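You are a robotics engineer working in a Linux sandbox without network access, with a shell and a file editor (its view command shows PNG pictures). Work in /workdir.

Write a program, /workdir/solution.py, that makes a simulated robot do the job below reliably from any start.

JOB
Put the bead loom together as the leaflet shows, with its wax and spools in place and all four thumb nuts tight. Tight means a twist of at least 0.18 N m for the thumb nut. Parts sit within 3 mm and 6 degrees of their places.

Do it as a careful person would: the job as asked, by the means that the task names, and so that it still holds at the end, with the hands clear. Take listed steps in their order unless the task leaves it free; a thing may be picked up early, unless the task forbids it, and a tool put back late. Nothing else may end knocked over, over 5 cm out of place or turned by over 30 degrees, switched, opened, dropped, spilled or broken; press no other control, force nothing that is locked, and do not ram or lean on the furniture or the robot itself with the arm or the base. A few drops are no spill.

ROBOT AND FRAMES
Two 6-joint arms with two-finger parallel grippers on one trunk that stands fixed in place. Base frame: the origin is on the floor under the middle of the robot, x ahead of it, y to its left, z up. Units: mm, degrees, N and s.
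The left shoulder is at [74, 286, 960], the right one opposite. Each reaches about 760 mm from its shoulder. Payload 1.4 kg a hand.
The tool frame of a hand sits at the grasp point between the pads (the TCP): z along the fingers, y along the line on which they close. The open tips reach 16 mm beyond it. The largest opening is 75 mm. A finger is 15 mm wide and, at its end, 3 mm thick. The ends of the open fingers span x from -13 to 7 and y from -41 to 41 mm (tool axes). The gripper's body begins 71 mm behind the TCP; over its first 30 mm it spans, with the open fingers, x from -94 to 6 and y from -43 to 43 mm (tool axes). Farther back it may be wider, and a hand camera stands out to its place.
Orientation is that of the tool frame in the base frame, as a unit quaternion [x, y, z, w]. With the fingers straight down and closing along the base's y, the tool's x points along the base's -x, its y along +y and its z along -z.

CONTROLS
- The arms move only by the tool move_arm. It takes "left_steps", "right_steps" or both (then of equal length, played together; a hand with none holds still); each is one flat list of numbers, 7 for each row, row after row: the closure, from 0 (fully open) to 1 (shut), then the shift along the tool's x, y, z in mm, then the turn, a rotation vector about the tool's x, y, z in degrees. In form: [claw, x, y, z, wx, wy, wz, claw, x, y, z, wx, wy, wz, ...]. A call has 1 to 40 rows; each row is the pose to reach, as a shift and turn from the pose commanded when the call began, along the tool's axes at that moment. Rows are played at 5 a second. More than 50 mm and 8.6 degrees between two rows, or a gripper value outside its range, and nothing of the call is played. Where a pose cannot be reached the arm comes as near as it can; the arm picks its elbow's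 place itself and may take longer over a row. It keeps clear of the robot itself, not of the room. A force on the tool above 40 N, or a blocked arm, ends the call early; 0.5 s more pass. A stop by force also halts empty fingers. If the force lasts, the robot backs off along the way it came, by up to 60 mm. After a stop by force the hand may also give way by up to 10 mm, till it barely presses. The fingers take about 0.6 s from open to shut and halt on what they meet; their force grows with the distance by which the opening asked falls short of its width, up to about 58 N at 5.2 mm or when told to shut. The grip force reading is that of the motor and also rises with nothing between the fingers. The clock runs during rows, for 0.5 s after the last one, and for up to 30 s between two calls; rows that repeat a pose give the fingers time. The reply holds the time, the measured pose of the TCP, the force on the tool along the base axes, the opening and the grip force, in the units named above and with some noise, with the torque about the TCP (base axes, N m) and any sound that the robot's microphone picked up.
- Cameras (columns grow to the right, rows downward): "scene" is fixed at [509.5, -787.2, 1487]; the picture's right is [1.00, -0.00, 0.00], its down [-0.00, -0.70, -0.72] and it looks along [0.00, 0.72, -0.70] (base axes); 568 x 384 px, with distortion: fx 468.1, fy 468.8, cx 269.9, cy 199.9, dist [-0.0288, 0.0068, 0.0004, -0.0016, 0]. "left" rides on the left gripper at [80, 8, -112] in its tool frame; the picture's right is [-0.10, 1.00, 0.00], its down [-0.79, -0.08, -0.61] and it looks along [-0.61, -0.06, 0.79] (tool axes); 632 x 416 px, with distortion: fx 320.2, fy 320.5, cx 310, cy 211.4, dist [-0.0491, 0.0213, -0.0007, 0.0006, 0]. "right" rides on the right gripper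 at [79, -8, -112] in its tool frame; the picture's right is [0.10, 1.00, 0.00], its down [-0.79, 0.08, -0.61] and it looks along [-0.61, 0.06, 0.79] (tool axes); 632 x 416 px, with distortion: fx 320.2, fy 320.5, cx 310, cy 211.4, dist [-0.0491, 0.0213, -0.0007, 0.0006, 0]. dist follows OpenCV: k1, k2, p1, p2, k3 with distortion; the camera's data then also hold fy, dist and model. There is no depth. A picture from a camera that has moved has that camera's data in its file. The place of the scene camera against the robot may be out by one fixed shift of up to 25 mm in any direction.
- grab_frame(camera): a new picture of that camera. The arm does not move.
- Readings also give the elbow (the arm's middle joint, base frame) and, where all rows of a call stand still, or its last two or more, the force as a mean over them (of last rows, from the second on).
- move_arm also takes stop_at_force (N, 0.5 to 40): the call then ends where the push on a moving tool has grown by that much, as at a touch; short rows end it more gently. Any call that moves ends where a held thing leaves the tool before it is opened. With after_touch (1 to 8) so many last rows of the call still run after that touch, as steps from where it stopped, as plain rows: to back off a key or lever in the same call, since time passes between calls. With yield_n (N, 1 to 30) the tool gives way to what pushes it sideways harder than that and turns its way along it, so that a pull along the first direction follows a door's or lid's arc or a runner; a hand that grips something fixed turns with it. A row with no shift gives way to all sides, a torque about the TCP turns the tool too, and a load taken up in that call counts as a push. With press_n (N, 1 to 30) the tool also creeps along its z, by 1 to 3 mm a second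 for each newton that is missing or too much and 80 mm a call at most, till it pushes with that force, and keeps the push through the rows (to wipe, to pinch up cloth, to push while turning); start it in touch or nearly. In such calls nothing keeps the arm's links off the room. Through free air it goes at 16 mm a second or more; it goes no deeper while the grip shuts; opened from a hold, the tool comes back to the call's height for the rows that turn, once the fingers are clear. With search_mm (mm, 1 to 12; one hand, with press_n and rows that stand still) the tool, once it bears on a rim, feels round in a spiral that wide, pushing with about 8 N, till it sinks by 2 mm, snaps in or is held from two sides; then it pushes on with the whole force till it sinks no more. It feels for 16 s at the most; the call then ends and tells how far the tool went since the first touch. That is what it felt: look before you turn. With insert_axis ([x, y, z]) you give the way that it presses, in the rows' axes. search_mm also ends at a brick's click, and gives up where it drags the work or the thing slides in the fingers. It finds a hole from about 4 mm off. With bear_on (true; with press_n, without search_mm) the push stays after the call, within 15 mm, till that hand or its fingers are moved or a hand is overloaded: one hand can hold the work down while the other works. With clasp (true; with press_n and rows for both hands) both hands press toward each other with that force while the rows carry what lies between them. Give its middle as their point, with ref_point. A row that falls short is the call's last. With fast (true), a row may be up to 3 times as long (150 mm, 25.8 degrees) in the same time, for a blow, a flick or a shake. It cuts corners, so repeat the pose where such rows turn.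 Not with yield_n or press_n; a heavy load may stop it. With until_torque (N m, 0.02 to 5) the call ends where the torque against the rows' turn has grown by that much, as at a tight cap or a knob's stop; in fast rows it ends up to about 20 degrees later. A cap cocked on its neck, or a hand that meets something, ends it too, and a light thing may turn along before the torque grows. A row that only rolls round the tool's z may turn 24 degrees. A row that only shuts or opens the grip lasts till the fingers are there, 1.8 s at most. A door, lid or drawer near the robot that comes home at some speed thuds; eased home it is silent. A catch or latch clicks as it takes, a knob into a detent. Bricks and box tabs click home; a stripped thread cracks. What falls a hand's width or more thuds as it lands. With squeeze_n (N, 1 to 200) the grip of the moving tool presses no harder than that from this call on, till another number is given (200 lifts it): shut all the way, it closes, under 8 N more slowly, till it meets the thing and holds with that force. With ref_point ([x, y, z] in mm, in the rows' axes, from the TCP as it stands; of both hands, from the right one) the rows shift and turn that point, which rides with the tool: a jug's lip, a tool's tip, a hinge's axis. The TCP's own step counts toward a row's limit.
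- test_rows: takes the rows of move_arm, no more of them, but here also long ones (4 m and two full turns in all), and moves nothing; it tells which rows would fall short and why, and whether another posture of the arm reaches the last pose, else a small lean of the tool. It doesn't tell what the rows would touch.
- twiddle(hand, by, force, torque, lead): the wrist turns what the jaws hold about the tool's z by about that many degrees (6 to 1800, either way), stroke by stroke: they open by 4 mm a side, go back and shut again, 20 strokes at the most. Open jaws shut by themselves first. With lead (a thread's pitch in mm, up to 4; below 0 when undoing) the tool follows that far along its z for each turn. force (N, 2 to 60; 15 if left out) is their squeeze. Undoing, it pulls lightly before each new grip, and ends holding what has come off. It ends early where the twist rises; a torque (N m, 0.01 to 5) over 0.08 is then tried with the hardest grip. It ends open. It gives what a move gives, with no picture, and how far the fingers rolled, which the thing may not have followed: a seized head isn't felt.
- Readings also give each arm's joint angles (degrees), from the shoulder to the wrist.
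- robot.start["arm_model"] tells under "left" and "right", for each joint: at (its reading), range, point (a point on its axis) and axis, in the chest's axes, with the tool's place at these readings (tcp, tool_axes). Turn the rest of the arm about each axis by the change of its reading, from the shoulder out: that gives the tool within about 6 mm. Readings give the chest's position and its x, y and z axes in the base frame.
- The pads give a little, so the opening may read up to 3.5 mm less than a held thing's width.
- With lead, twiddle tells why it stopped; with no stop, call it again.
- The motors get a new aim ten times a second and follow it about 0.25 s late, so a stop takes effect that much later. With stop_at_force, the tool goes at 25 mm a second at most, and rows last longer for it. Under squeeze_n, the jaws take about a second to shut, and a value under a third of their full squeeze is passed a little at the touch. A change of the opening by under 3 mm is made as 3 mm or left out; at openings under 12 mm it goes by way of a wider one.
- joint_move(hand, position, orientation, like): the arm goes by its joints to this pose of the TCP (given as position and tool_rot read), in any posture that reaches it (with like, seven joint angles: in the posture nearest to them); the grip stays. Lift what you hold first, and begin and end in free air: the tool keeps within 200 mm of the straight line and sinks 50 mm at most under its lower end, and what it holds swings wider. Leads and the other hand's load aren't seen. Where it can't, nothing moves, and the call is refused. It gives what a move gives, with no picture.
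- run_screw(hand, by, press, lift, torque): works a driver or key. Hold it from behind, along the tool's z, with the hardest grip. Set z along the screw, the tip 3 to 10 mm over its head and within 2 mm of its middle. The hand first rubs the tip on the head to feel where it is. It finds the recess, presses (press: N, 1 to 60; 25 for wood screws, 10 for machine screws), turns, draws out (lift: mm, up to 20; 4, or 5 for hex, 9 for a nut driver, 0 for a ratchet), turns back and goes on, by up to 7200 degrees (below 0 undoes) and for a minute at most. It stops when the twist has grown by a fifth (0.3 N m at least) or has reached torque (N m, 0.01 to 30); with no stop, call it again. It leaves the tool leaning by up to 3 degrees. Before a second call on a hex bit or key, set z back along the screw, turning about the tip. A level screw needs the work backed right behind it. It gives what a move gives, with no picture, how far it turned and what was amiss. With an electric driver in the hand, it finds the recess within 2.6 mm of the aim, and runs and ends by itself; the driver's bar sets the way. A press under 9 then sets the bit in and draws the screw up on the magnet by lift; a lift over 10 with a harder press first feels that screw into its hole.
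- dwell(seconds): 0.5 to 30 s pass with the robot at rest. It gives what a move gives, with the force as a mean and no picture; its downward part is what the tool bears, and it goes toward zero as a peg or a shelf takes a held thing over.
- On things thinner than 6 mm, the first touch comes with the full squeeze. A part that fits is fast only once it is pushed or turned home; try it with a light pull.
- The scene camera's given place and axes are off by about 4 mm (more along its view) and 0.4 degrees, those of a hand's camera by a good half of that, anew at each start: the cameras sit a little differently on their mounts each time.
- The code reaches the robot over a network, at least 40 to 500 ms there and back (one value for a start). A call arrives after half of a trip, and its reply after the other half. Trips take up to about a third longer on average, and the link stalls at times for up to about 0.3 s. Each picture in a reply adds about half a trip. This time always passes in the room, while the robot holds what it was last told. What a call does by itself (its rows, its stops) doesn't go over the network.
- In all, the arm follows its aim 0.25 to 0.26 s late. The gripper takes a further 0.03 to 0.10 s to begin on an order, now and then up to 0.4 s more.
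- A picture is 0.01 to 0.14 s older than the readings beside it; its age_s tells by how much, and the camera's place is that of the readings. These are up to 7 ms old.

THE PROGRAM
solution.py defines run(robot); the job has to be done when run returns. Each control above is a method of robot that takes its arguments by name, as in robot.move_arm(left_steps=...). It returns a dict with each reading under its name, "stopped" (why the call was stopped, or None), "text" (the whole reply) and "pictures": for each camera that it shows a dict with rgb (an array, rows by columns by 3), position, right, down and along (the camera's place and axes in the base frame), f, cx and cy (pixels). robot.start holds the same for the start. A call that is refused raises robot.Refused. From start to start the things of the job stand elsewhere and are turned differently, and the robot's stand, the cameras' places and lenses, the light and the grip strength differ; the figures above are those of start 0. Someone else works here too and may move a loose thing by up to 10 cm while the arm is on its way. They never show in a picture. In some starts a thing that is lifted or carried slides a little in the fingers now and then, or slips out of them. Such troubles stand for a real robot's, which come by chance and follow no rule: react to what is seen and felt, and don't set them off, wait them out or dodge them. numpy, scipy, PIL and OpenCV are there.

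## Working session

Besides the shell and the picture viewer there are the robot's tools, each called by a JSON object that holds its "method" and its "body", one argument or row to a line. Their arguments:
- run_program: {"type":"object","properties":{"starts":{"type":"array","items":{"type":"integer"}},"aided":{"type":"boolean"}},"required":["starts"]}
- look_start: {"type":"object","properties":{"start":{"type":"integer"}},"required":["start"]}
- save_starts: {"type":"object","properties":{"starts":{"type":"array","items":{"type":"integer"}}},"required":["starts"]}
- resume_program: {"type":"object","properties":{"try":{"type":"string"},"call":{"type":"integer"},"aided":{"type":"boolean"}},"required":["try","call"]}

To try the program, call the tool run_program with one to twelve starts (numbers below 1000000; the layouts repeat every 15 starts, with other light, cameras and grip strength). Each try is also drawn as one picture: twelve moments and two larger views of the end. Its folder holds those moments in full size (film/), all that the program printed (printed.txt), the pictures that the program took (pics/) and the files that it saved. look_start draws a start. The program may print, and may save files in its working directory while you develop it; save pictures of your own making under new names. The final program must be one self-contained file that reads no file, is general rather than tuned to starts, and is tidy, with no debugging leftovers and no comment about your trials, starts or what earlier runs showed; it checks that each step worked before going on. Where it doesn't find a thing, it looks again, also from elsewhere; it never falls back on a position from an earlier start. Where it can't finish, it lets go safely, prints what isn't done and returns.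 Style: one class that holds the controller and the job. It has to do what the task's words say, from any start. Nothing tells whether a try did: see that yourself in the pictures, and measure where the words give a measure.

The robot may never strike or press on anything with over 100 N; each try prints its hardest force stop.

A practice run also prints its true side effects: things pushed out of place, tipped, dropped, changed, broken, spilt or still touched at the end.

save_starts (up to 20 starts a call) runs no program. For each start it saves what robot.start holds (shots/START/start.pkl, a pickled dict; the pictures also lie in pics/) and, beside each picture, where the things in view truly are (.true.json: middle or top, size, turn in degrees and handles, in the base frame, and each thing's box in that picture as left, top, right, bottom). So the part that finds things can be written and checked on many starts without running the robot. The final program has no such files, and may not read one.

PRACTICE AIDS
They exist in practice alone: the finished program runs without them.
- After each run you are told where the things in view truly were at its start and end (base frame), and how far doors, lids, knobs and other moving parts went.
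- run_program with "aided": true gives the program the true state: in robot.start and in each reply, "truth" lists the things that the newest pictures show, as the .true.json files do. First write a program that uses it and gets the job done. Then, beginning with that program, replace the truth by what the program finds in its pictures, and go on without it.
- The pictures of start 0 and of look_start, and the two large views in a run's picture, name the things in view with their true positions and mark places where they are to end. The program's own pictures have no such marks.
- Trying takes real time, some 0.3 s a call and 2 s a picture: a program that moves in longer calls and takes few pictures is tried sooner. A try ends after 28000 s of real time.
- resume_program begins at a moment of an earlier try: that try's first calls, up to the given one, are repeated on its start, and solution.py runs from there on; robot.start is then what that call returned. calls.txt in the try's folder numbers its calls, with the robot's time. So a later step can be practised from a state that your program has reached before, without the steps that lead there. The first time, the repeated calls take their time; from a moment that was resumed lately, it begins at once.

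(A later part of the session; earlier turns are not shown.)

```bash
cd /workdir; sed -n 1,470p src/60_motion.py
```

```text
# ---------------------------------------------------------------------------------------- robot

STEPS = ("wax", "spool", "side", "roller", "comb", "nut")
ON_TABLE = [kind for kind in COUNTS if kind != "roller"]
SQUEEZE = dict(wax=18.0, spool=22.0, side=50.0, roller=35.0, comb=40.0, nut=30.0)
NUT_SQUEEZE, SEATED_TORQUE, TIGHT_TORQUE, LAST_STROKE = 46.0, 0.24, 0.26, 56.0
# A dying shake of the joints, which leaves each in the middle of its friction.
SHAKE = np.outer([1, -0.8, 0.6, -0.45, 0.3, -0.15, 0], [0.5, 0.5, -0.6, 1, 1, 1])
# Where to try next when a part doesn't find its way in: along the pads and across them.
WANDER = np.array([[0, 0], [0, 0], [2.2, 0], [-2.2, 0], [0, 2], [0, -2], [4.4, 0], [-4.4, 0]])
# By how much a held part looks farther from the hand's camera than it is.
DEPTH_BIAS = dict(wax=0.6, spool=1.2, side=1.0, roller=0.0, comb=0.0, nut=0.8)


class Setback(Exception):
    """A step didn't go as planned; it may be tried again."""


class Deadlock(Exception):
    """Trying again is of no use."""


class LoomBuilder:
    """Holds the controller and the job."""

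    def __init__(self, robot):
        self.robot, self.reply = robot, robot.start
        self.world = new_world(robot.start)
        self.aims = dict(self.world.read)
        self.openings = dict.fromkeys(HANDS, FULL_OPENING)
        self.searches = dict.fromkeys(COUNTS, 0)
        self.errand = (None, None)

    # ------------------------------------------------------------------------------------ moving

    def play(self, hand, aims, openings=None, **options):
        """Moves through poses as the arm reads them; tells whether it came through without a stop."""
        aims = np.array(aims).reshape(-1, 4, 4)
        openings = np.broadcast_to(self.openings[hand] if openings is None else openings, len(aims))
        while len(aims):
            rows = np.c_[1 - openings / FULL_OPENING, untwist(inverse(self.aims[hand]) @ aims)][:40]
            count = np.argmax(np.append(np.linalg.norm(rows[:, 4:], axis=1) > 165, True))
            self.reply = self.robot.move_arm(**{hand + "_steps": rows[:count].ravel().tolist()}, **options)
            note_readings(self.world, self.reply)
            self.aims[hand], self.openings[hand] = aims[count - 1], openings[count - 1]
            if self.reply["stopped"] or "out of reach" in self.reply["text"]:
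                self.aims[hand] = self.world.read[hand]
                return False
            aims, openings = aims[count:], openings[count:]
        return True

    def grip(self, hand, opening, **options):
        self.play(hand, [self.aims[hand]] * 2, opening, **options)

    def grips(self, hand, part):
        """Tells whether the fingers stand as far apart as when they hold the part."""
        return abs(self.world.opening[hand] + 1 - hold_on(part.model)[0]) < 4.5

    def held(self, hand):
        return next((part for part in self.world.parts if part.known and part.parent == hand), None)

    def travel(self, hand, goal, opening=None, past=()):
        """Takes the tool through free air to a true pose, past what stands about and any further solids."""
        world, load, self.errand = self.world, self.held(hand), (hand, goal)
        opening = self.openings[hand] if opening is None else opening
        points = hand_points(max(opening, world.opening[hand]))
        if load:
            points = np.vstack([points, carry(seen_from(world, hand, load), part_points(load.model))])
        maps = height_maps(world, extra=past)
        corners = route(world, hand, maps, points, self.aims[hand], reading_for(world, hand, goal))
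        if corners is None:
            raise Setback("there is no clear way for the hand")
        legs = [joint_path(world.arms[hand], leg, 26.0 if load else 42.0, 8.0) for leg in zip(corners, corners[1:])]
        if not self.play(hand, np.concatenate([np.concatenate([leg, leg[-1:]]) for leg in legs])[:-1], opening):
            raise Setback("the arm was stopped on its way")

    def slide(self, hand, goal, step=12.0, shake=0.0):
        """Takes the tool straight to a true pose, and shakes it there if asked."""
        arm, self.errand = self.world.arms[hand], (hand, goal)
        aims = blend(self.aims[hand], reading_for(self.world, hand, goal), step)
        if shake:
            aims = np.concatenate([aims, forward(arm, joints_for(arm, aims[-1])[0] + shake * SHAKE)[0]])
        if not self.play(hand, aims):
            raise Setback("the arm was stopped")

    def settle(self, hand, goal):
        """Brings the tool to rest at a true pose in free air; what it then lacks is made up for from here on."""
        for _ in range(3):
            self.slide(hand, goal, shake=1.0)
            miss = untwist(inverse(self.aims[hand]) @ self.world.read[hand])
            if np.linalg.norm(miss[:3]) > 4 and self.reply[hand + "_contact_force"][2] > 5:
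                raise Setback("the hand bears on something")
            self.aims[hand] = self.aims[hand] @ twist(0.7 * miss)
            if np.linalg.norm(miss[:3]) < 3.5 and np.linalg.norm(miss[3:]) < 1.2:
                return

    def reach(self, hand, goal, leeway=1.5):
        """Takes the tool straight down to a true pose; where friction holds it off, it comes down anew."""
        self.slide(hand, goal, 8.0)
        for allowed in (leeway, 2.8, 3.5):
            miss = goal[:3, 3] - where(self.world, hand)[:3, 3]
            if np.linalg.norm(miss) > allowed:
                self.play(hand, shift(np.clip(0.85 * miss, -6, 6) + np.outer([6, 6, 0], Z)) @ self.aims[hand])

    def above(self, hand, goal, height, way=Z):
        """The pose that far over the goal, or as far as the arm can."""
        raised = shift(np.linspace(0, height, 12)[:, None] * way / way[2]) @ goal
        slack = slack_at(self.world, hand, raised)
        fine = (slack > 1.5) & (np.minimum.accumulate(slack) > min(slack[0], 0) - 4)
        return raised[np.flatnonzero(fine).max(initial=0)]

    def stance(self, hand, swivel, radius, height, lean):
        """A pose in free air, swivelled outwards as far as walls allow; it leans more if the wrist needs that."""
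        world, yaws = self.world, (swivel - np.arange(0, 60, 5.0)) * (1 if hand == "left" else -1)
        spots = standing(*world.arms[hand].base[:2], yaws, height) @ shift(radius * X)
        tools = spots[:, None] @ pointing(0, lean + np.arange(0, 30, 2.0))
        tools = tools[:, np.argmax(slack_at(world, hand, tools[0]) > 3)]
        return tools[np.argmax(room(height_maps(world), tools, hand_points(FULL_OPENING)))]

    def park(self, hand, past=()):
        goal = self.stance(hand, 45, 250, 1000, 0)
        if np.linalg.norm((goal - where(self.world, hand))[:3, 3]) > 40:
            self.travel(hand, goal, past=past)

    def make_way_for(self, hand):
        self.park(other_hand(hand))

    # ------------------------------------------------------------------------------------ seeing

    def look(self, camera, kinds=(), picture=None):
        """Takes a picture, follows the known parts in it and looks for missed ones and those of the given kinds."""
        world = self.world
        view = prepare(world, picture or self.robot.grab_frame(camera=camera)["pictures"][camera], camera)
        if camera in world.unmounted and not self.held(camera) and fit_fingers(world, view, camera):
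            world.unmounted.remove(camera)
        follow_parts(world, view)
        missed = [part.kind for part in world.parts if part.known and part.parent is None and part.fit and part.misses]
        kinds = [kind for kind in {*kinds, *missed} if camera != "scene" or not SHAPES[kind].round]
        discover(world, view, kinds)
        for part in world.parts:
            if part.kind == "roller" and part.kind in kinds and part.misses and not part.known and camera != "scene":
                check_rest(world, view, part)
        map_table(world, view)
        return view

    def glance(self, hand, swivel, radius, height, kinds):
        self.make_way_for(hand)
        self.travel(hand, self.stance(hand, swivel, radius, height, -4), SHUT)
        self.look(hand, kinds)

    def look_over(self, kinds):
        """Looks at the whole table, with the arms out of the way."""
        for hand in HANDS:
            self.park(hand)
        self.look("scene", kinds)

    def survey(self):
        """Looks for the parts from over the table."""
        world = self.world
        for hand, swivels in (("left", (-45, -15, 20)), ("right", (-40, 0, 35))):
            for swivel in swivels:
                with suppress(Setback):
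                    self.glance(hand, swivel, 290, 975, ON_TABLE)
        self.look_over(ON_TABLE)
        for kind in ("bed", "rest"):
            self.search(kind, lambda: getattr(world, kind).known)
        with suppress(Setback):
            self.search("nut", lambda: all(part.known for part in world.parts if part.kind == "nut"))
        for roller, slot in zip([part for part in world.parts if part.kind == "roller"], REST_SLOTS):
            set_part(world, roller, world.rest, slot, [3, 0.7, 0.5, 0, 0.3, 0.5])

    def look_at(self, hand, point, roll, kinds, distance=310.0, lean=-12.0):
        """Looks past the fingers at a point; the hand leans more or keeps farther off if it has to."""
        world, choices = self.world, np.array(list(product(np.arange(lean, 46, 2.0), distance + np.arange(0, 91, 30))))
        leans, distances = choices[np.argsort(choices @ [1, 0.5], kind="stable")].T
        aims = world.mounts[hand][:3, 3] + distances[:, None] * unit(np.array([-0.35, 0.0, 1.0]))
        tools = shift(point) @ pointing(bearing(world.arms[hand], point), leans, roll) @ shift(-aims)
        clear = room(height_maps(world), tools, hand_points(SHUT)) == len(MARGINS)
        tools = tools[clear & (slack_at(world, hand, tools) > 6)]
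        if not len(tools):
            raise Setback("the hand can't get there to look")
        self.make_way_for(hand)
        self.travel(hand, tools[0], SHUT)
        return self.look(hand, kinds)

    def scan(self, hand, point, roll, kind):
        """Looks for a kind of part round a point; what may be a dropped one is looked at again from close by."""
        world, view = self.world, self.look_at(hand, point, roll, [kind])
        part = next((part for part in world.parts if part.kind == kind and part.dropped and not part.known), None)
        find = part and find_dropped(world, view, kind)
        for lean, share, swing in ((14, 1, 0), (-12, 0.7, 0), (0, 0, 60)) if find else ():
            with suppress(Setback):
                point, length = find.middle[:3, 3], find.model.body[0]
                broadside = wrap(2 * (bearing(world.arms[hand], point) + 90 - heading(find.middle))) / 2
                swing += share * (broadside if length > 30 else roll)
                view = self.look_at(hand, point, swing, [], 200 + length, lean)
                closer = find_dropped(world, view, kind)
                if closer and closer.sure:
                    return adopt(world, view, part, closer)
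                find = closer or find

    def search(self, kind, found):
        """Looks for a kind of part from one place after another, first where one was lost."""
        if found():
            return
        world, roll = self.world, (0, 50, -50)[self.searches[kind] % 3]
        unknown = [part for part in world.parts if part.kind == kind and not part.known]
        lost, table = [where(world, part)[:2, 3] for part in unknown if part.misses], GROUND[world.bare][:, :2]
        spots = [np.array([x, y]) for x in (300.0, 470.0, 640.0) for y in (-90, 90, -270, 270, -450, 450, -630, 630)]
        spots = [spot for spot in spots if np.count_nonzero(np.abs(table - spot).max(axis=1) < 90) > 12]
        if lost:
            spots = lost + sorted(spots, key=lambda spot: np.linalg.norm(spot - lost[0]))
        for number, spot in enumerate(spots):
            empty = [hand for hand in HANDS if not self.held(hand)]
            empty.sort(key=lambda hand: np.linalg.norm(world.arms[hand].base[:2] - spot))
            for hand in empty[:2 if number < 5 else 1]:
                with suppress(Setback):
                    self.scan(hand, np.append(spot, TABLE), roll, kind)
                if found():
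                    return
        self.searches[kind] += 1
        self.look_over([kind])
        if not found():
            count_as_dropped(world, kind)
            raise (Setback if self.searches[kind] < 3 else Deadlock)(f"a {kind} can't be found")

    def confirm_bed(self):
        """Tells whether the last picture showed the bed where it should be; if not, finds it anew."""
        bed = self.world.bed
        if not bed.fit or bed.fit.count < 80 or bed.fit.support > 0.36:
            return True
        lose(self.world, bed)
        self.look_over(["bed"])
        self.search("bed", lambda: bed.known)
        return False

    def watch_load(self, move):
        """Makes sure that the part is still in the hand, and measures how it sits there."""
        if not self.grips(move.hand, move.part):
            let_fall(self.world, move.part)
            raise Setback(f"the {move.part.kind} isn't in the hand")
        self.look(move.hand)

    # --------------------------------------------------------------------------- taking and placing

    def approach(self, move):
        """Brings the fingers down to the part, looking twice on the way; returns the pose that they were to take."""
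        world, hand, part = self.world, move.hand, move.part
        planned, clear = where(world, part) @ move.take, max(part.model.body[3], 14.0)
        way = way_out(planned) if part.kind == "roller" and move.grip is not None else Z
        self.make_way_for(hand)
        self.travel(hand, self.above(hand, planned, clear + 45, way), move.opening)
        for height in (clear + 8, None):
            loosen(world, part, on_table(2.0, 0.1 if part.model.round else 1.5))
            self.look(hand, [part.kind] if part.parent is None else [])
            if part.misses:
                lose(world, part)
                raise Setback(f"the {part.kind} isn't where it was")
            goal = where(world, part) @ move.take
            change = untwist(inverse(planned) @ goal)
            if np.linalg.norm(change[:3]) > 15 or np.linalg.norm(change[3:]) > 8:
                raise Setback(f"the {part.kind} stands elsewhere")
            if height:
                self.settle(hand, self.above(hand, goal, height, way))
        self.reach(hand, goal)
        return goal

    def drag(self, move):
        """Draws the part along the table and looks where it has got to."""
        world, hand, part = self.world, move.hand, move.part
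        self.approach(move)
        lose(world, part, move.place)
        self.slide(hand, move.place @ move.take, 7.0)
        self.slide(hand, self.above(hand, move.place @ move.take, 50))
        self.search(part.kind, lambda: part.known)

    def seize(self, move, goal):
        """Shuts the fingers, which were to be at the goal, on the part."""
        world, hand, part = self.world, move.hand, move.part
        miss = untwist(inverse(where(world, hand)) @ goal) * [1, 0, 1, 0, 1, 0]
        self.grip(hand, 0.0, squeeze_n=SQUEEZE[part.kind])
        if part.dropped and not self.grips(hand, part):
            let_fall(world, part)
            raise Setback(f"the fingers have missed the {part.kind}")
        askew = abs(move.take[0, 1]) if part.kind == "comb" else 0.0
        set_part(world, part, hand, twist(miss) @ inverse(move.grip), [1.0 + 10 * askew, 0.5, 1.0, 1.5, 1.0, 1.0])
        part.dropped = False

    def take(self, move):
        """Grips the part and lifts it clear."""
        self.seize(move, self.approach(move))
        self.lift(move.hand, move.part)
        self.watch_load(move)

    def lift(self, hand, part):
        """Raises a gripped part; one that reaches under the arms' platform is first drawn out sideways."""
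        tool = where(self.world, hand)
        covered = PLATFORM_TOP[:, 0].max() + 12 - carry(where(self.world, part), part.model.corners)[:, 0].min()
        if covered > 0:
            across = tool[:3, 1] * [1, 1, 0] / tool[0, 1] if abs(tool[0, 1]) > 0.6 else X
            self.slide(hand, shift(18 * Z) @ tool, 6.0)
            tool = shift(covered * across) @ tool
            self.slide(hand, shift(18 * Z) @ tool, 8.0)
        self.slide(hand, self.above(hand, tool, max(part.model.body[3], 14.0) + 30), 10.0)

    def tool_for(self, move, height=0.0):
        """The tool's pose that holds the part, as it now sits in the hand, this far over its place."""
        world = self.world
        tools = alike_tools(move.part.model, seen_from(world, move.hand, move.part))
        tool = tools[np.argmax(np.einsum("nij,ij->n", tools[:, :3, :3], move.put[:3, :3]))]
        return shift(height * Z) @ where(world, move.parent) @ move.place @ tool

    def departure(self, move):
        return departure(move.part.model, where(self.world, move.part), where(self.world, move.parent) @ move.place)

    def check_hold(self, move):
        """Makes sure that the hand can still set the part in its place, however it has slid in the fingers."""
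        world, tool = self.world, self.tool_for(move)
        slid = untwist(inverse(where(world, move.parent) @ move.place @ move.put) @ tool)
        points = hand_points(move.width + 7)
        if np.abs(slid).max() > 5 and np.isinf(effort(world, move.hand, height_maps(world), tool, points, 20)):
            raise Setback(f"the {move.part.kind} has slid too far in the fingers")

    def bring(self, move):
        """Carries the part over its place and lowers it; where it stands on a rim, tries again a little aside."""
        kind, closing = move.part.kind, unit((move.place @ move.put)[:3, 1] * [1, 1, 0])
        entry = ENTRY[kind] if move.parent else 0.0
        for along, across in WANDER * (0.7 if kind == "nut" else 1.0) + [DEPTH_BIAS[kind], 0]:
            aim = changed(move, place=shift(along * np.cross(closing, Z) + across * closing) @ move.place)
            if self.hover(aim, entry):
                if self.lower(aim, entry) or move.parent is None:
                    return
                height = entry + 20 - self.departure(aim)[1]
                self.slide(move.hand, self.above(move.hand, where(self.world, move.hand), height), 6.0)
        raise Setback(f"the {move.part.kind} doesn't go into its place")

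    def hover(self, move, entry):
        """Brings the part to rest just over its way in; tells whether the bed stood where it was believed to."""
        world, hand = self.world, move.hand
        self.check_hold(move)
        high = self.above(hand, self.tool_for(move), entry + 28)
        if apart(high, where(world, hand)) > 15:
            self.travel(hand, high)
        loosen(world, world.bed, on_table(1.0, 0.3))
        self.watch_load(move)
        if not self.confirm_bed() or apart(self.tool_for(move), high) > 25:
            return False
        for _ in range(3):
            self.check_hold(move)
            self.settle(hand, self.above(hand, self.tool_for(move), entry + 12))
            self.watch_load(move)
            if self.departure(move)[0] < 2.5:
                break
        return True

    def lower(self, move, entry):
        """Lets the part down under a light push, steering and shaking it in; tells whether it came home."""
        world, trim, lowest, stalls = self.world, np.zeros(3), np.inf, 0
        while True:
            miss = (where(world, move.part) - where(world, move.parent) @ move.place)[:3, 3]
            height, aside, entered = miss[2], miss * [1, 1, 0], miss[2] < entry - 3
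            lowest, stalls = (height, 0) if height < lowest - 1.5 else (lowest, stalls + 1)
            off_stud = move.parent and move.part.kind == "nut" and entered and np.linalg.norm(aside) > 3
            if not off_stud and (height < 1.2 or (stalls > 1 and height < np.clip(entry / 2, 3, 4))):
                return True
            if off_stud or stalls > (7 if entered else 2):
                return False
            if not entered or (stalls and np.linalg.norm(aside) > 1.5):
                trim = np.clip(trim - 0.7 * aside, -6, 6)
            level = max(height - (15 if entered else 7.5 + stalls / 2), -4.5 - stalls)
            self.slide(move.hand, shift(trim) @ self.tool_for(move, level), 3.5, 0.8 + stalls / 8 if stalls else 0.0)
            if stalls % 2:
                loosen(world, world.bed, on_table(0.5, 0.2))
                self.watch_load(move)

    def release(self, move):
        """Lets go, backs off and checks that the part sits where it should."""
        world, hand, part = self.world, move.hand, move.part
        self.grip(hand, move.width + 9)
        hand_over(world, part, move.parent)
        loosen(world, part, [1, 1, 1, 2, 2, 1])
        loosen(world, world.bed, on_table(1.0, 0.5))
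        if part.model.fall:
            let_fall(world, part)
        tool = where(world, hand)
        self.slide(hand, self.above(hand, tool, max(part.model.body[3], 14.0) + 25, way_out(tool)), 12.0)
        self.look(hand)
        if move.parent is not None:
            self.check_seat(move)

    def check_seat(self, move):
        """Makes sure that the part sits where it should; if the last picture leaves a doubt, looks from elsewhere."""
        world, part = self.world, move.part
        for roll, support in ((None, 0.42), (0, 0.36), (60, 0.3), (-60, 0.3)):
            if roll is not None:
                loosen(world, part, [1.5, 1.5, 1.5, 3, 3, 2])
                with suppress(Setback):
                    self.look_at(move.hand, where(world, part)[:3, 3], roll, [])
            if part.seen and part.fit.support > support and sits(world, part, move.place):
                return fit_in(world, part, move.place)
        let_fall(world, part)
        raise Setback(f"the {part.kind} doesn't sit in its place")

    def set_aside(self, hand):
        """Puts what the hand holds on a free spot of the table."""
        move = plan_set_down(self.world, hand, self.held(hand))
        if not np.isfinite(move.cost):
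            raise Setback(f"there is no free spot for the {self.held(hand).kind}")
        self.bring(move)
        self.release(move)

    def pass_on(self, giver):
        """Holds a fallen part out in the air, and takes it by its top with the other hand."""
        def solids():
            return [carry(where(world, giver), hull) for hull in hand_hulls(world.opening[giver])]

        world, part, taker = self.world, self.held(giver), other_hand(giver)
        move = plan_pass(world, giver, part)
        if not np.isfinite(move.cost):
            raise Setback(f"the {part.kind} can't be passed on")
        self.travel(giver, move.place @ seen_from(world, part, giver))
        self.watch_load(changed(move, hand=giver))
        self.travel(taker, where(world, part) @ move.take @ shift(-RUN_UP * Z), move.opening,
                    solids() + [carry(where(world, part), part.model.corners)])
        for back in (65, 32, 0):
            self.look(taker)
            if not part.seen:
                raise Setback(f"the {part.kind} can't be seen in the other hand")
            goal = where(world, part) @ move.take @ shift(-back * Z)
            (self.settle if back else self.reach)(taker, goal)
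        part.model = SHAPES[part.kind]
        self.seize(move, goal)
        self.grip(giver, min(world.opening[giver] + 24, FULL_OPENING))
        self.slide(giver, where(world, giver) @ shift(-RUN_UP / 2 * Z))
        self.slide(taker, goal @ shift(-RUN_UP * Z))
        self.watch_load(move)
        self.park(taker, solids())
        self.park(giver)

    def carry_out(self, move):
        """Drags or carries a part as planned; one that has fallen is set down the right way up, or nearer to that."""
        part = move.part
        if not np.isfinite(move.cost):
            lose(self.world, part)
            raise Setback(f"a {part.kind} can't be reached")
        if move.grip is None:
            return self.drag(move)
        self.take(move)
        if not part.model.fall:
            self.bring(move)
            return self.release(move)
        if not SHAPES[part.kind].round:
            self.pass_on(move.hand)
        self.set_aside(part.parent)

    def recover(self):
        """After a setback: raises the hands and empties them."""
        world = self.world
        for hand in HANDS:
            load = self.held(hand)
            if load and not self.grips(hand, load):
                let_fall(world, load)
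            if not self.held(hand) and self.openings[hand] == 0:
                self.grip(hand, min(world.opening[hand] + 12, FULL_OPENING))
            tool = where(world, hand)
            if tool[2, 3] < TABLE + 150:
                self.settle(hand, self.above(hand, tool, TABLE + 160 - tool[2, 3]))
            if self.held(hand):
```

```bash
cd /workdir; sed -n 470,600p src/60_motion.py; cat dev/bias4.py; cat dev/bias5.py; cat dev/ed.py; cat dev/build.sh
```

```text
            if self.held(hand):
                self.set_aside(hand)

    # ---------------------------------------------------------------------------------- thumb nuts

    def stroke(self, hand, nut, tools, squeeze, last):
        """Grips a nut, turns it along the tool poses and swings the open fingers back.

        A running stroke ends where the twist rises; a last stroke goes on while the fingers slip.
        Tells whether the nut resisted.
        """
        world = self.world
        loosen(world, world.bed, on_table(0.7, 0.4))
        loosen(world, nut, [0, 0, 0.3, 0, 0, 0])
        self.look(hand)
        tools = shift(-1.5 * Z) @ where(world, nut) @ (tools[:int(LAST_STROKE / STROKE_STEP) + 1] if last else tools)
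        self.reach(hand, tools[0], 2.8)
        self.grip(hand, 0.0, squeeze_n=squeeze)
        if nut.misses and not self.grips(hand, nut):
            let_fall(world, nut)
            raise Setback("a nut isn't on its stud")
        rows, resisted = reading_for(world, hand, shift(-Z) @ tools[:0:-2 if last else -4][::-1]), False
        if self.grips(hand, nut):
            through = self.play(hand, rows) if last else self.play(hand, rows, until_torque=SEATED_TORQUE, fast=True)
            resisted = through and self.reply[hand + "_wrist_torque"][2] > TIGHT_TORQUE if last else not through
        done = np.argmax(np.einsum("nij,ij->n", tools[:, :3, :3], where(world, hand)[:3, :3]))
        resisted = resisted and self.grips(hand, nut)
        nut.turned += done * STROKE_STEP * self.grips(hand, nut)
        nut.base[2, 3] = seats("nut")[0][2, 3] - min(nut.turned / 360 * NUT_PITCH, NUT_TRAVEL)
        back = reading_for(world, hand, shift(6 * Z) @ tools[:done + 1:6][::-1])
        if not self.play(hand, [self.aims[hand], *back], NUT_OPENING, fast=True):
            raise Setback("the hand was stopped at a nut")
        return resisted

    def tighten(self, nut):
        """Runs a nut down its stud and draws it tight; both the count of its turns and the twist have to show that."""
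        world, full = self.world, 360 * NUT_TRAVEL / NUT_PITCH
        seat = standing(*nut.base[:2, 3], 0, seats("nut")[0][2, 3] - NUT_TRAVEL)
        plan = strokes_for(world, height_maps(world, [nut]), where(world, world.bed) @ seat)
        hand, span, resisted, stops = plan.hand, (len(plan.tools) - 1) * STROKE_STEP, 0, 0
        if span < 36:
            raise Setback("a nut can't be reached for turning")
        self.make_way_for(hand)
        self.travel(hand, self.above(hand, where(world, nut) @ plan.tools[0], 30), NUT_OPENING)
        self.look(hand)
        if not self.confirm_bed():
            raise Setback("the bed stands elsewhere")
        self.settle(hand, self.above(hand, where(world, nut) @ plan.tools[0], 14))
        for number in range(10 + int(1.2 * max(full - nut.turned, 0) / span)):
            overdue = nut.turned > full + 200
            last = resisted > 0 or (overdue and number % 2 == 1)
            squeeze = 200.0 if overdue else NUT_SQUEEZE
            resisted = resisted + 1 if self.stroke(hand, nut, plan.tools, squeeze, last) else 0
            stops += resisted and nut.turned > full + 20
            if last and (stops > 3 or resisted > 3 or (stops and resisted)):
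                fit_in(world, nut, seat)
                return self.slide(hand, self.above(hand, where(world, hand), 30))
        if not nut.seen:
            let_fall(world, nut)
        raise Setback("a nut doesn't come tight")

    # ------------------------------------------------------------------------------------ the job

    def advance(self, kind):
        """Does the next thing for this step of the leaflet; tells whether there was any."""
        world = self.world
        parts = [part for part in world.parts if part.kind == kind]
        slack = [part for part in parts if part.parent is world.bed]
        sought = [part for part in parts if part.dropped and not part.known] or parts
        fallen = [part for part in parts if part.known and part.model.fall]
        if not world.bed.known:
            self.search("bed", lambda: world.bed.known)
        elif slack:
            self.tighten(slack[0])
        elif sought and not any(part.known for part in sought):
            self.search(kind, lambda: any(part.known for part in sought))
        elif fallen:
            self.carry_out(plan_pick(world, fallen[0]))
        elif parts:
            self.carry_out((kind == "side" and plan_clearing(world)) or plan_move(world, kind))
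        else:
            return False
        return True

    def persist(self, action, patience):
        """Repeats an action till it has nothing more to do, or has gone wrong too often."""
        setbacks, troubled = 0, False
        for _ in range(6 * patience):
            try:
                if troubled:
                    self.recover()
                troubled = False
                if not action():
                    return
            except (Setback, self.robot.Refused) as setback:
                setbacks, troubled = setbacks + 1, True
                print(f"Setback: {setback}.")
                self.world.mishaps.append(self.errand)
                if setbacks > patience:
                    raise
        raise Deadlock("a step doesn't come to an end")

    def undone(self):
        """What is still missing from the loom."""
        world = self.world
        missing = [f"{len(free_seats(world, kind))} x {kind} not in place" for kind in STEPS if free_seats(world, kind)]
        slack = sum(part.kind == "nut" for part in world.parts)
        return missing + [f"{slack} x nut not tight"] * (slack > 0)

    def build(self):
        for camera in ("scene", *HANDS):
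            self.look(camera, ON_TABLE, self.robot.start["pictures"][camera])
        try:
            self.persist(self.survey, 3)
            for kind in STEPS:
                self.persist(lambda: self.advance(kind), 4 + 2 * COUNTS[kind])
        except (Setback, Deadlock, self.robot.Refused) as setback:
            print(f"Giving up: {setback}.")
        for action in (self.recover, lambda: self.park("left"), lambda: self.park("right")):
            try:
                action()
            except (Setback, self.robot.Refused) as setback:
                print(f"While withdrawing: {setback}.")
        print("Not done: " + "; ".join(self.undone()) + "." if self.undone() else "The loom is assembled.")


def run(robot):
    LoomBuilder(robot).build()
import pickle,glob,sys,re,numpy as np,os
g={}; exec(compile(''.join(open(f).read() for f in sorted(glob.glob('/workdir/src/*.py'))),'src','exec'),g); globals().update(g)
KIND={'loom bed':'bed','thread wax':'wax','warp spool':'spool','loom side':'side','warp roller':'roller','comb bar':'comb','thumb nut':'nut'}
MID=dict(wax=10,spool=20,side=23,comb=9,nut=8,roller=0)
out=[]
for r in sorted(sum((glob.glob(f'/workdir/runs/{p}*') for p in sys.argv[1:]),[])):
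    log,bel=pickle.loads(b''.join(open(f,'rb').read() for f in sorted(glob.glob(r+'/log.pkl*'))))
    cur=None
    for l in open(r+'/trace.txt'):
        if 'CHECKPOINT' in l: ck=int(l[1:].split()[0])
        m=re.search(r'TAKE ([a-z]+)(\S*) (\w+) cost (\S+) lean (\d+).*-> (seat|SPOT)',l)
        if m: cur=dict(kind=m[1],hand=m[3],lean=int(m[5]),run=r[-12:],downs=[],fails=0,dp=[],ds=[]) if m[6]=='seat' else None
        if 'SET ASIDE' in l: cur=None
        if not cur: continue
        if 'reached' in l and 'err' not in cur: cur['err']=np.array(re.search(r'err \[(.*?)\]',l)[1].split(),float)
        if 'LOWER FAILED' in l: cur['fails']+=1
        if ' load ' in l and not cur['downs']:
            n=int(l[1:].split()[0]); h=np.array(re.search(r'in hand \[(.*?)\]',l)[1].split(),float); k=cur['kind']
            cam,C,ps=bel[n]; P=min([p[1] for p in ps if p[0]==k],key=lambda T:np.linalg.norm(T[:3,3]-C[:3,3])); c=carry(P,[0,0,MID[k]]); v=unit(c-C[:3,3])
            el=np.arcsin(-v[2]); d=h[0]*np.cos(el)-h[2]*np.sin(el); cur['ds'].append(d)
            if 'd0' not in cur: cur['d0']=-cur['err']@v
            cur['hover']=np.array(re.search(r'rel \[(.*?)\]',l)[1].split(),float)
            if SHAPES[k].round:
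                w=pickle.load(open(f'{r}/ck_{ck}.pkl','rb'))['world']; note_readings(w,log[n-1][2] if log[n-1][0]=='move_arm' else log[n-2][2]); p=dict(log[n][2]['pictures'][cam]); p['rgb']=cv2.imdecode(p['rgb'],1)
                view=prepare(w,p,cam); at=inverse(C)@P
                f=match(view,SHAPES[k],at,np.diag(np.array([6,.5,6,.5,2,.3])**2),[])
                cur['dp'].append(d+np.linalg.norm(carry(f.pose,[0,0,MID[k]]))-np.linalg.norm(c-C[:3,3]))
        if 'down shake' in l and not cur['fails']:
            if not cur['downs']:
                tr=log[n][2].get('truth') or []; B=[p[1] for p in ps if p[0]=='bed'][0]
                tb=[t for t in tr if KIND.get(t['name'])=='bed']; tp=[t for t in tr if KIND.get(t['name'])==k]
                if not tb or not tp: cur=None; continue
                tp=min(tp,key=lambda t:np.linalg.norm(np.array(t['centre'])-c)); TB=shift([*tb[0]['centre'][:2],740])@turn(Z,float(tb[0]['yaw']))
                if (TB[:3,0]@B[:3,0])<0: TB=TB@turn(Z,180.)
                e=B[:3,:3]@(carry(inverse(TB),tp['centre'])-carry(inverse(B),c)); hh=unit(v*[1,1,0]); s=np.cross(Z,hh)
                R=np.array([hh,s,Z])@(B@seats(k)[0])[:3,:3]
                cur.update(e=e@v,eh=[e@hh,e@s,e[2]],el=np.degrees(el),call=n,R=R,hover=R@cur['hover']); out.append(cur)
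            cur['downs'].append(cur['R']@np.array(re.search(r'down shake \S+ \[(.*?)\]',l)[1].split(),float))
pickle.dump(out,open('/tmp/bias4.pkl','wb')); print(len(out),ENTRY)
import pickle,numpy as np
np.set_printoptions(precision=2,suppress=True)
out=pickle.load(open('/tmp/bias4.pkl','rb'))
for k in ('wax','spool','nut'):
    for lo,hi in ((50,90),(30,50),(15,30)):
        a=np.array([[o['d0'],o['dp'][0],np.mean(o['dp']),o['ds'][-1],o['ds'][-1]+o['e']] for o in out if o['kind']==k and lo<=o['el']<hi])
        if len(a)>8:
            X=np.c_[a[:,0],a[:,2],np.ones(len(a))]; w=np.linalg.lstsq(X,a[:,4],rcond=None)[0]
            print(k,lo,len(a),'mean d0,dp0,dp,d,t',a.mean(0),'sd',a.std(0),'sd of t-',(a[:,4:]-a[:,:4]).std(0),'fit',w,(X@w-a[:,4]).std().round(2))
EN=dict(wax=6,spool=21,side=70,roller=23,comb=12,nut=6)
for k in EN:
    a=np.array([[o['hover']]+o['downs'][:3] for o in out if o['kind']==k and len(o['downs'])>2]); a[...,2]-=EN[k]
    print(k,len(a),'mean',*a.mean(0),'sd',*a.std(0)[:,:2])
def sub(f,a,b):
    f='/workdir/'+f; s=open(f).read(); assert s.count(a)==1,(f,a,s.count(a)); open(f,'w').write(s.replace(a,b))
def between(f,a,b,new):
    f='/workdir/'+f; s=open(f).read(); i=s.index(a); j=s.index(b,i+1); open(f,'w').write(s[:i]+new+s[j:])
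G,S,M,F,P,O,T='src/10_geometry.py','src/20_shapes.py','src/30_matching.py','src/40_filter.py','src/50_planning.py','src/60_motion.py','dev/trace.py'
#!/bin/bash
# build.sh probe.py : sources + spy + probe -> solution.py
cd /workdir; cat src/*.py dev/wrap.py "$@" > solution.py; python3 -m py_compile solution.py && python3 dev/smoke.py | tail -4
```

```bash
cd /workdir; grep -n "def putting" -A45 src/50_planning.py; cat dev/trace.py
```

```text
211:def putting(world, hand, model, at, maps, lift):
212-    """For each grip: the least cost to set a part down at this pose, and the tool's pose in that frame.
213-
214-    A hand that leans far sees a nut and its stud edge on, so it can hardly centre the one on the other.
215-    """
216-    grips = grips_for(model)
217-    tools = same_as(model)[:, None] @ grips.poses
218-    efforts = effort(world, hand, maps, at @ tools, hand_points(grips.width + 7), lift) + 4 * tools[..., 2, 1] ** 2
219-    if model.kind == "nut" and at[2, 3] > TABLE + SIDE_HEIGHT:
220-        efforts += 8 * (tilt(tools) > 35)
221-    return Record(costs=efforts.min(axis=0), tools=tools[efforts.argmin(axis=0), np.arange(len(grips.poses))])
222-
223-
224-def strokes_for(world, maps, seat):
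225-    """The hand and the longest clockwise run of tool poses, relative to a nut on this seat, with which to turn it."""
226-    angles, best = -np.arange(0, 720, STROKE_STEP), Record(worth=0, hand=None, tools=[])
227-    for hand in HANDS:
228-        for lean in (0, 10, 20, 28, 36, 44):
229-            tools = turn(Z, angles) @ shift((NUT_HEIGHT - 7.5) * Z) @ fingertips(lean, 8.5)
230-            fine = effort(world, hand, maps, seat @ tools, hand_points(NUT_OPENING), 8) < 6.1
231-            fine &= joints_for(world.arms[hand], seat @ tools)[0][:, 2] > EASY_ELBOW
232-            for first in np.flatnonzero(fine[1:] & ~fine[:-1]) + 1:
233-                stroke = tools[first:first + np.argmin(np.append(fine[first:], False))]
234-                if len(stroke) * (1 - lean / 100) > best.worth:
235-                    best = Record(worth=len(stroke) * (1 - lean / 100), hand=hand, tools=stroke)
236-    return best
237-
238-
239-def seats(kind):
240-    """Where parts of this kind belong, in the bed's frame."""
241-    both, sides_top = (-1, 1), BED_TOP + SIDE_HEIGHT
242-    return {"wax": [standing(0, 0, 0, BED_TOP)], "spool": [standing(i * PEG_X, 0, 0, BED_TOP) for i in both],
243-            "side": [standing(0, j * STUD_Y, 0, BED_TOP) for j in both],
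244-            "roller": [standing(i * NOTCH_X, 0, 90, BED_TOP + NOTCH_FLOOR + AXLE_RADIUS) for i in both],
245-            "comb": [standing(i * STUD_X, 0, 90, sides_top) for i in both],
246-            "nut": [standing(i * STUD_X, j * STUD_Y, 0, sides_top + COMB_HEIGHT + NUT_TRAVEL)
247-                    for i in both for j in both]}[kind]
248-
249-
250-REST_SLOTS = [shift([0, side * REST_AXLE_X, REST_AXLE_HEIGHT]) for side in (-1, 1)]
251-# How far above its seat a part first meets what guides it there.
252-ENTRY = dict(wax=RING_TOP - BED_TOP, spool=PEG_TOP - BED_TOP, side=STUD_TOP - BED_TOP,
253-             roller=SIDE_HEIGHT - NOTCH_FLOOR + 8, comb=STUD_TOP - BED_TOP - SIDE_HEIGHT,
254-             nut=STUD_TOP - BED_TOP - SIDE_HEIGHT - COMB_HEIGHT - NUT_TRAVEL)
255-
256-


import functools, os
SHOW=dict(take=0,bring=0,release=0,lower=1,tighten=0,recover=0,set_aside=0,search=None,survey=0,glance=None)
def _sup(b): return ' '.join(f'{p.kind[:3]}{p.fit.support*100:.0f}{"" if p.seen else "!"}' for p in b.world.parts if p.fit and p.known)
def _truth(b,part):
    P=where(b.world,part)[:3,3]; T=b.robot.things(part.kind)
    return min(T,key=lambda t:np.linalg.norm(np.array(t[0][:2])-P[:2])) if T else None
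def _n(b): return len(b.robot.log)-1+getattr(b,'n0',0)
def _rel(b,m):
    if m.place is None or not hasattr(m,"parent"): return ""
    T=inverse(where(b.world,m.parent)@m.place)@where(b.world,m.part); k=m.part.kind
    return f'{T[:3,3].round(1)} a{b.departure(m)[2]:.1f}'
_last={}
def TRACE(*a):
    if a[0]=='load': _last['load']=a[1:]
    elif a[0]=='align' and a[2]>max(a[1]+.08,.42): print('        align %.2f -> %.2f'%a[1:3],a[3].round(1),a[4])
_find=find_dropped
def find_dropped(world,view,kind):
    t=time.time(); f=_find(world,view,kind)
    print('      find',kind,'%.0fs'%(time.time()-t),f and (f.model.fall,'SEAT'*bool(f.parent),f.middle.round().tolist(),'tilt %.0f'%tilt(camera_pose(world,view.camera)@f.fit.pose),'d %.0f s %.2f q %.2f'%(np.linalg.norm(f.fit.pose[:3,3]),f.fit.support,f.quality),bool(f.sure)))
    return f
class Traced(LoomBuilder):
    skip_turning=False; stop_after=None
    def say(s,*a): print(f'[{_n(s)} {s.robot.clock:.0f}s]',*a,flush=True)
    def checkpoint(s,name):
        pickle.dump({k:v for k,v in vars(s).items() if k not in('robot','reply')}|{'n0':_n(s)},open(f'ck_{_n(s)}.pkl','wb')); s.say('CHECKPOINT',name)
    patience=None
    def persist(s,action,patience): return super().persist(action,patience if s.patience is None else s.patience)
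    def search(s,kind,found):
        if found(): return
        s.say('SEARCH',kind,s.robot.things(kind))
        try: super().search(kind,found)
        finally: s.say('  searched',[(p.model.fall,where(s.world,p)[:3,3].round().tolist(),round(float(heading(where(s.world,p)))),p.fit and round(p.fit.support,2)) for p in s.world.parts if p.kind==kind and p.known],s.robot.things(kind))
    def set_aside(s,hand):
        s.say('SET ASIDE',hand); super().set_aside(hand)
    def pass_on(s,giver):
        s.passing=s.held(giver); m=plan_pass(s.world,giver,s.passing); s.say('PASS ON cost %.1f'%m.cost,m.place[:3,3].round(),(m.place@m.take)[:3,2].round(1),'grip',m.grip[:3,3].round(),'lean %.0f'%tilt(m.grip))
        try: super().pass_on(giver)
        finally: s.say('  passed',_truth(s,s.passing)); s.passing=None
    def survey(s):
        if hasattr(s,'n0'): return
        super().survey(); s.say('SURVEY',[(p.kind,*where(s.world,p)[:2,3].round().astype(int).tolist()) for p in s.world.parts if p.known],'unknown',[p.kind for p in s.world.parts if not p.known])
    def advance(s,kind):
        if s.stop_after and STEPS.index(kind)>STEPS.index(s.stop_after): return False
        if free_seats(s.world,kind) or kind=='nut': s.checkpoint(kind)
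        return super().advance(kind)
    def look(s,camera,kinds=(),picture=None):
        if picture is not None and hasattr(s,'n0'): return
        v=super().look(camera,kinds,picture)
        if not hasattr(s.robot,'beliefs'): s.robot.beliefs={}
        s.robot.beliefs[len(s.robot.log)-1]=(camera,camera_pose(s.world,camera),[((p.kind,p.model.fall) if p.model.fall else p.kind,where(s.world,p),p.seen,p.fit.support if p.fit else None) for p in s.world.parts if p.known])
        p=getattr(s,'passing',None)
        if p: s.say('    pass look',camera,p.seen,p.fit and (round(p.fit.support,2),p.fit.count),untwist(where(s.world,p)@getattr(p.model,'lie',np.eye(4))).round(1),_truth(s,p))
        return v
    def take(s,m):
        y=m.take[:3,1]
        s.say(f'TAKE {m.part.kind}{m.part.model.fall or ""} {m.hand} cost {m.cost:.1f} lean {tilt(m.grip):.0f} grip {m.grip[:3,3].round()} askew {"" if m.part.model.round else np.degrees(np.arcsin(y[[0,2]])).round()} at {where(s.world,m.part)[:3,3].round()} -> {"seat" if m.parent else "SPOT"} {"" if m.place is None else m.place[:2,3].round()} true',_truth(s,m.part))
        super().take(m); s.say('  taken, width',s.world.opening[m.hand],_truth(s,m.part))
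    def drag(s,m):
        s.say(f'DRAG {m.hand} cost {m.cost:.1f} lean {tilt(m.take):.0f} at {where(s.world,m.part)[:3,3].round()} -> {m.place[:2,3].round()} joints',joints_for(s.world.arms[m.hand],where(s.world,m.part)@m.take)[0].round(),'true',_truth(s,m.part))
        super().drag(m); s.say('  dragged to',where(s.world,m.part)[:3,3].round(),heading(where(s.world,m.part)).round(),_truth(s,m.part))
    def reach(s,hand,goal,*a):
        n=_n(s); super().reach(hand,goal,*a)
        s.say('  reached in',_n(s)-n,_sup(s),'err',(where(s.world,hand)[:3,3]-goal[:3,3]).round(1),'elbow %.0f'%joints_for(s.world.arms[hand],s.world.read[hand])[0][2])
    def watch_load(s,m):
        super().watch_load(m); p=m.part
        s.say('    load',f'{p.fit.support:.2f}/{p.fit.count}' if p.fit else None,'' if p.seen else 'UNSEEN','in hand',untwist(m.grip@p.base@twist(s.world.mean[p.slot])).round(1) if hasattr(m,'grip') else '','rel',_rel(s,m),'bed',f'{s.world.bed.fit.support:.2f}' if s.world.bed.fit else None,_truth(s,p))
    def settle(s,hand,goal):
        n=_n(s); super().settle(hand,goal)
        if _n(s)-n>1: s.say('      settled in',_n(s)-n,'F',s.reply[hand+'_contact_force'])
    def slide(s,hand,goal,step=12.0,shake=0.0):
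        super().slide(hand,goal,step,shake)
        m=getattr(s,'lowering',None)
        if m: s.say('      down shake',shake,_rel(s,m),'F',s.reply[hand+'_contact_force'],_truth(s,m.part))
    def lower(s,m,e):
        s.lowering=m
        try: r=super().lower(m,e)
        finally: s.lowering=None
        if not r: s.say('  LOWER FAILED')
        return r
    def release(s,m):
        try: super().release(m)
        finally: s.say('  released',_sup(s),_truth(s,m.part),'bed',s.robot.things('bed'))
    def check_seat(s,m):
        p=m.part; s.say('  seat',p.kind,p.seen,p.fit and '%.2f/%d'%(p.fit.support,p.fit.count),_rel(s,m)); n=_n(s)
        try: super().check_seat(m)
        finally:
            if _n(s)>n: s.say('  NOTE looked again',p.kind,_n(s)-n,p.fit and '%.2f'%p.fit.support)
    def tighten(s,nut):
        s.say('TIGHTEN',_truth(s,nut)); s.turning=nut; y0=_truth(s,nut)
        try:
            super().tighten(nut)
            if s.skipped:
                w=s.world; nut.base=nut.base@shift(5*Z); w.bed.model=SHAPES['bed']
                for p in w.fitted: w.bed.model=joined(w.bed.model,p.model,p.base)
        finally:
            s.turning=0; s.look('scene'); y1=_truth(s,nut)
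            s.say('  tightened',nut.turned,y1,'PAST SEAT',wrap(y0[1]-y1[1]) if y0 else None,'bed',s.robot.things('bed'))
    def stroke(s,hand,nut,tools,squeeze,last):
        nut.strokes=getattr(nut,'strokes',0)+1
        s.skipped=s.skip_turning and (len(tools)>52 or hasattr(s,"drops"))
        if s.skipped and nut.strokes>1: nut.turned=2300; return True
        return super().stroke(hand,nut,tools,squeeze,last)
    def play(s,hand,aims,openings=None,**o):
        r=super().play(hand,aims,openings,**o)
        if getattr(s,'turning',0) and s.openings[hand]==0 and 'squeeze_n' not in o: s.say(f'    stroke {hand} rows {len(aims)} {"run" if o else "LAST"} free {r} T',s.reply[hand+'_wrist_torque'],'F',s.reply[hand+'_contact_force'],'w',s.world.opening[hand],'z %.1f'%where(s.world,s.turning)[2,3],s.turning.turned,_truth(s,s.turning),s.robot.things('bed'))
        return r
def start_traced(robot,checkpoint=None,**flags):
    if checkpoint:
        b=Traced.__new__(Traced); vars(b).update(pickle.load(open(checkpoint,'rb'))); b.robot=robot; b.reply=robot.start; print('RESUMED',b.n0)
        w=b.world; robot.start=dict(robot.start,pictures=dict.fromkeys(['scene',*HANDS],1))
        if not hasattr(w,'first_read'): w.first_read=dict(w.read); w.bare=np.pad(w.bare,((0,20),(20,20)))
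        if not hasattr(w,'mishaps'): w.mishaps=[]
        if not hasattr(w,'fitted'):
            w.fitted=[]
            for p in w.parts: p.turned=0.0
        if not hasattr(b,'errand'): b.errand=(None,None)
        for p in w.parts+w.fitted:
            f=getattr(p.model,'fall',0); p.model=[m for m in FALLEN[p.kind] if m.fall==f][0] if f else SHAPES[p.kind]
            if not hasattr(p,'dropped'): p.dropped=bool(p.misses and not p.known)
        w.parts+=w.fitted; w.fitted=[]
        for p in list(w.parts):
            if p.parent is w.bed: fit_in(w,p,p.base)
    else: b=Traced(robot)
    vars(b).update(flags); return b
```

```bash
cd /workdir; python3 dev/bias5.py; python3 - <<'E'
import pickle,numpy as np
np.set_printoptions(precision=2,suppress=True)
out=pickle.load(open('/tmp/bias4.pkl','rb'))
print(sorted({o['run'][:4] for o in out}))
for lo,hi in ((0,11),(11,27),(27,50)):
    a=np.array([[o['d0'],o['dp'][0],np.mean(o['dp']),o['ds'][-1],o['ds'][-1]+o['e'],o['el'],*o['eh'],len(o['dp']),o['fails']] for o in out if o['kind']=='nut' and lo<=o['lean']<hi])
    print(lo,len(a),'d0,dp0,dp,d,t,el,eh3,n,fails',a.mean(0),a.std(0))
    for name,e in (('prior',a[:,4]-a[:,0]),('now',a[:,4]-a[:,3])):
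        h=e*np.cos(np.radians(a[:,5])); print('   ',name,h.mean().round(2),h.std().round(2))
E
```

```text
wax 50 23 mean d0,dp0,dp,d,t [ 0.15 -1.39 -1.59 -0.3  -0.57] sd [0.61 1.12 0.98 0.46 1.  ] sd of t- [1.04 0.92 0.64 0.9 ] fit [0.23 0.79 0.66] 0.59
wax 30 33 mean d0,dp0,dp,d,t [-0.03 -1.03 -1.   -0.37 -1.26] sd [0.5  1.29 1.07 0.51 1.19] sd of t- [1.15 0.75 0.53 0.92] fit [ 0.03  0.98 -0.27] 0.53
spool 50 65 mean d0,dp0,dp,d,t [ 0.17  0.37  0.37  0.27 -1.35] sd [0.65 1.   1.19 0.69 1.2 ] sd of t- [1.18 0.86 0.62 0.92] fit [ 0.17  0.85 -1.7 ] 0.59
spool 30 41 mean d0,dp0,dp,d,t [-0.01 -0.03  0.53  0.04 -1.05] sd [0.53 0.95 1.24 0.78 1.  ] sd of t- [0.83 0.51 0.9  0.61] fit [ 0.56  0.45 -1.29] 0.67
spool 15 10 mean d0,dp0,dp,d,t [-0.06  1.23  1.04  0.27 -0.21] sd [0.67 1.51 0.86 0.79 0.83] sd of t- [0.67 1.46 0.8  0.75] fit [ 0.62  0.15 -0.33] 0.65
nut 50 168 mean d0,dp0,dp,d,t [ 0.3  -1.03 -1.18 -0.11 -1.81] sd [0.67 1.39 1.5  0.8  1.54] sd of t- [1.5  1.12 1.22 1.22] fit [ 0.06  0.69 -1.01] 1.13
nut 30 45 mean d0,dp0,dp,d,t [ 0.05 -2.91 -2.78 -0.88 -2.02] sd [0.6  1.25 1.26 0.91 1.21] sd of t- [1.15 1.19 1.25 1.1 ] fit [ 0.33  0.39 -0.94] 1.05
nut 15 15 mean d0,dp0,dp,d,t [-0.3  -3.94 -3.7  -1.48 -1.83] sd [0.37 0.96 0.92 0.89 1.01] sd of t- [0.98 1.36 1.36 1.08] fit [ 0.84 -0.1  -1.95] 0.97
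wax 60 mean [-0.51  0.03 11.3 ] [0.52 0.09 5.93] [0.6  0.06 1.42] [ 0.34  0.04 -2.47] sd [0.83 0.92] [0.96 0.82] [0.92 0.87] [0.7  0.55]
spool 120 mean [-0.15  0.02 11.59] [0.39 0.14 6.74] [0.3 0.  2.1] [ 0.5   0.01 -1.32] sd [0.9 0.9] [0.93 0.95] [0.88 0.78] [0.79 0.69]
side 120 mean [-0.49 -0.26 10.48] [0.51 0.13 5.99] [0.31 0.08 1.56] [ 0.49 -0.07 -2.23] sd [0.94 1.06] [0.97 1.19] [0.81 0.85] [0.7  0.71]
roller 119 mean [-0.57  0.26 15.79] [ 0.8  -0.29 10.9 ] [ 0.58 -0.12  6.06] [ 0.21 -0.05  1.26] sd [0.89 0.97] [0.95 0.71] [0.9  0.77] [0.77 0.49]
comb 119 mean [-0.64  0.24 23.53] [ 0.54 -0.07 18.35] [ 0.5   0.09 14.01] [ 0.41 -0.05  9.85] sd [0.87 0.83] [0.98 0.71] [0.84 0.68] [0.87 0.7 ]
nut 235 mean [-0.06 -0.01 11.11] [ 0.23 -0.14  6.  ] [ 0.05 -0.01  1.42] [ 0.11 -0.06 -2.54] sd [0.98 0.89] [0.76 1.  ] [0.7  0.82] [0.65 0.55]
['/043', '/044', '/053', '/055', '/056', '056_']
0 168 d0,dp0,dp,d,t,el,eh3,n,fails [ 0.28 -1.1  -1.32 -0.14 -1.79 55.97 -0.9  -0.03  1.39  3.05  0.01] [0.67 1.32 1.3  0.79 1.54 3.92 0.95 0.74 1.01 0.21 0.11]
    prior -1.16 0.83
    now -0.92 0.67
11 45 d0,dp0,dp,d,t,el,eh3,n,fails [ 0.13 -2.62 -2.26 -0.77 -2.08 43.78 -0.81 -0.08  0.98  3.13  0.13] [ 0.64  1.78  2.23  1.02  1.23 14.74  0.97  0.71  1.02  0.34  0.88]
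    prior -1.53 0.96
    now -0.82 0.84
27 17 d0,dp0,dp,d,t,el,eh3,n,fails [-0.25 -2.53 -2.84 -1.36 -1.72 22.16 -0.23 -0.33  0.39  3.24  0.53] [0.38 3.97 2.51 0.89 1.   4.4  0.94 0.71 0.52 0.42 1.04]
    prior -1.35 0.84
    now -0.31 0.94
```

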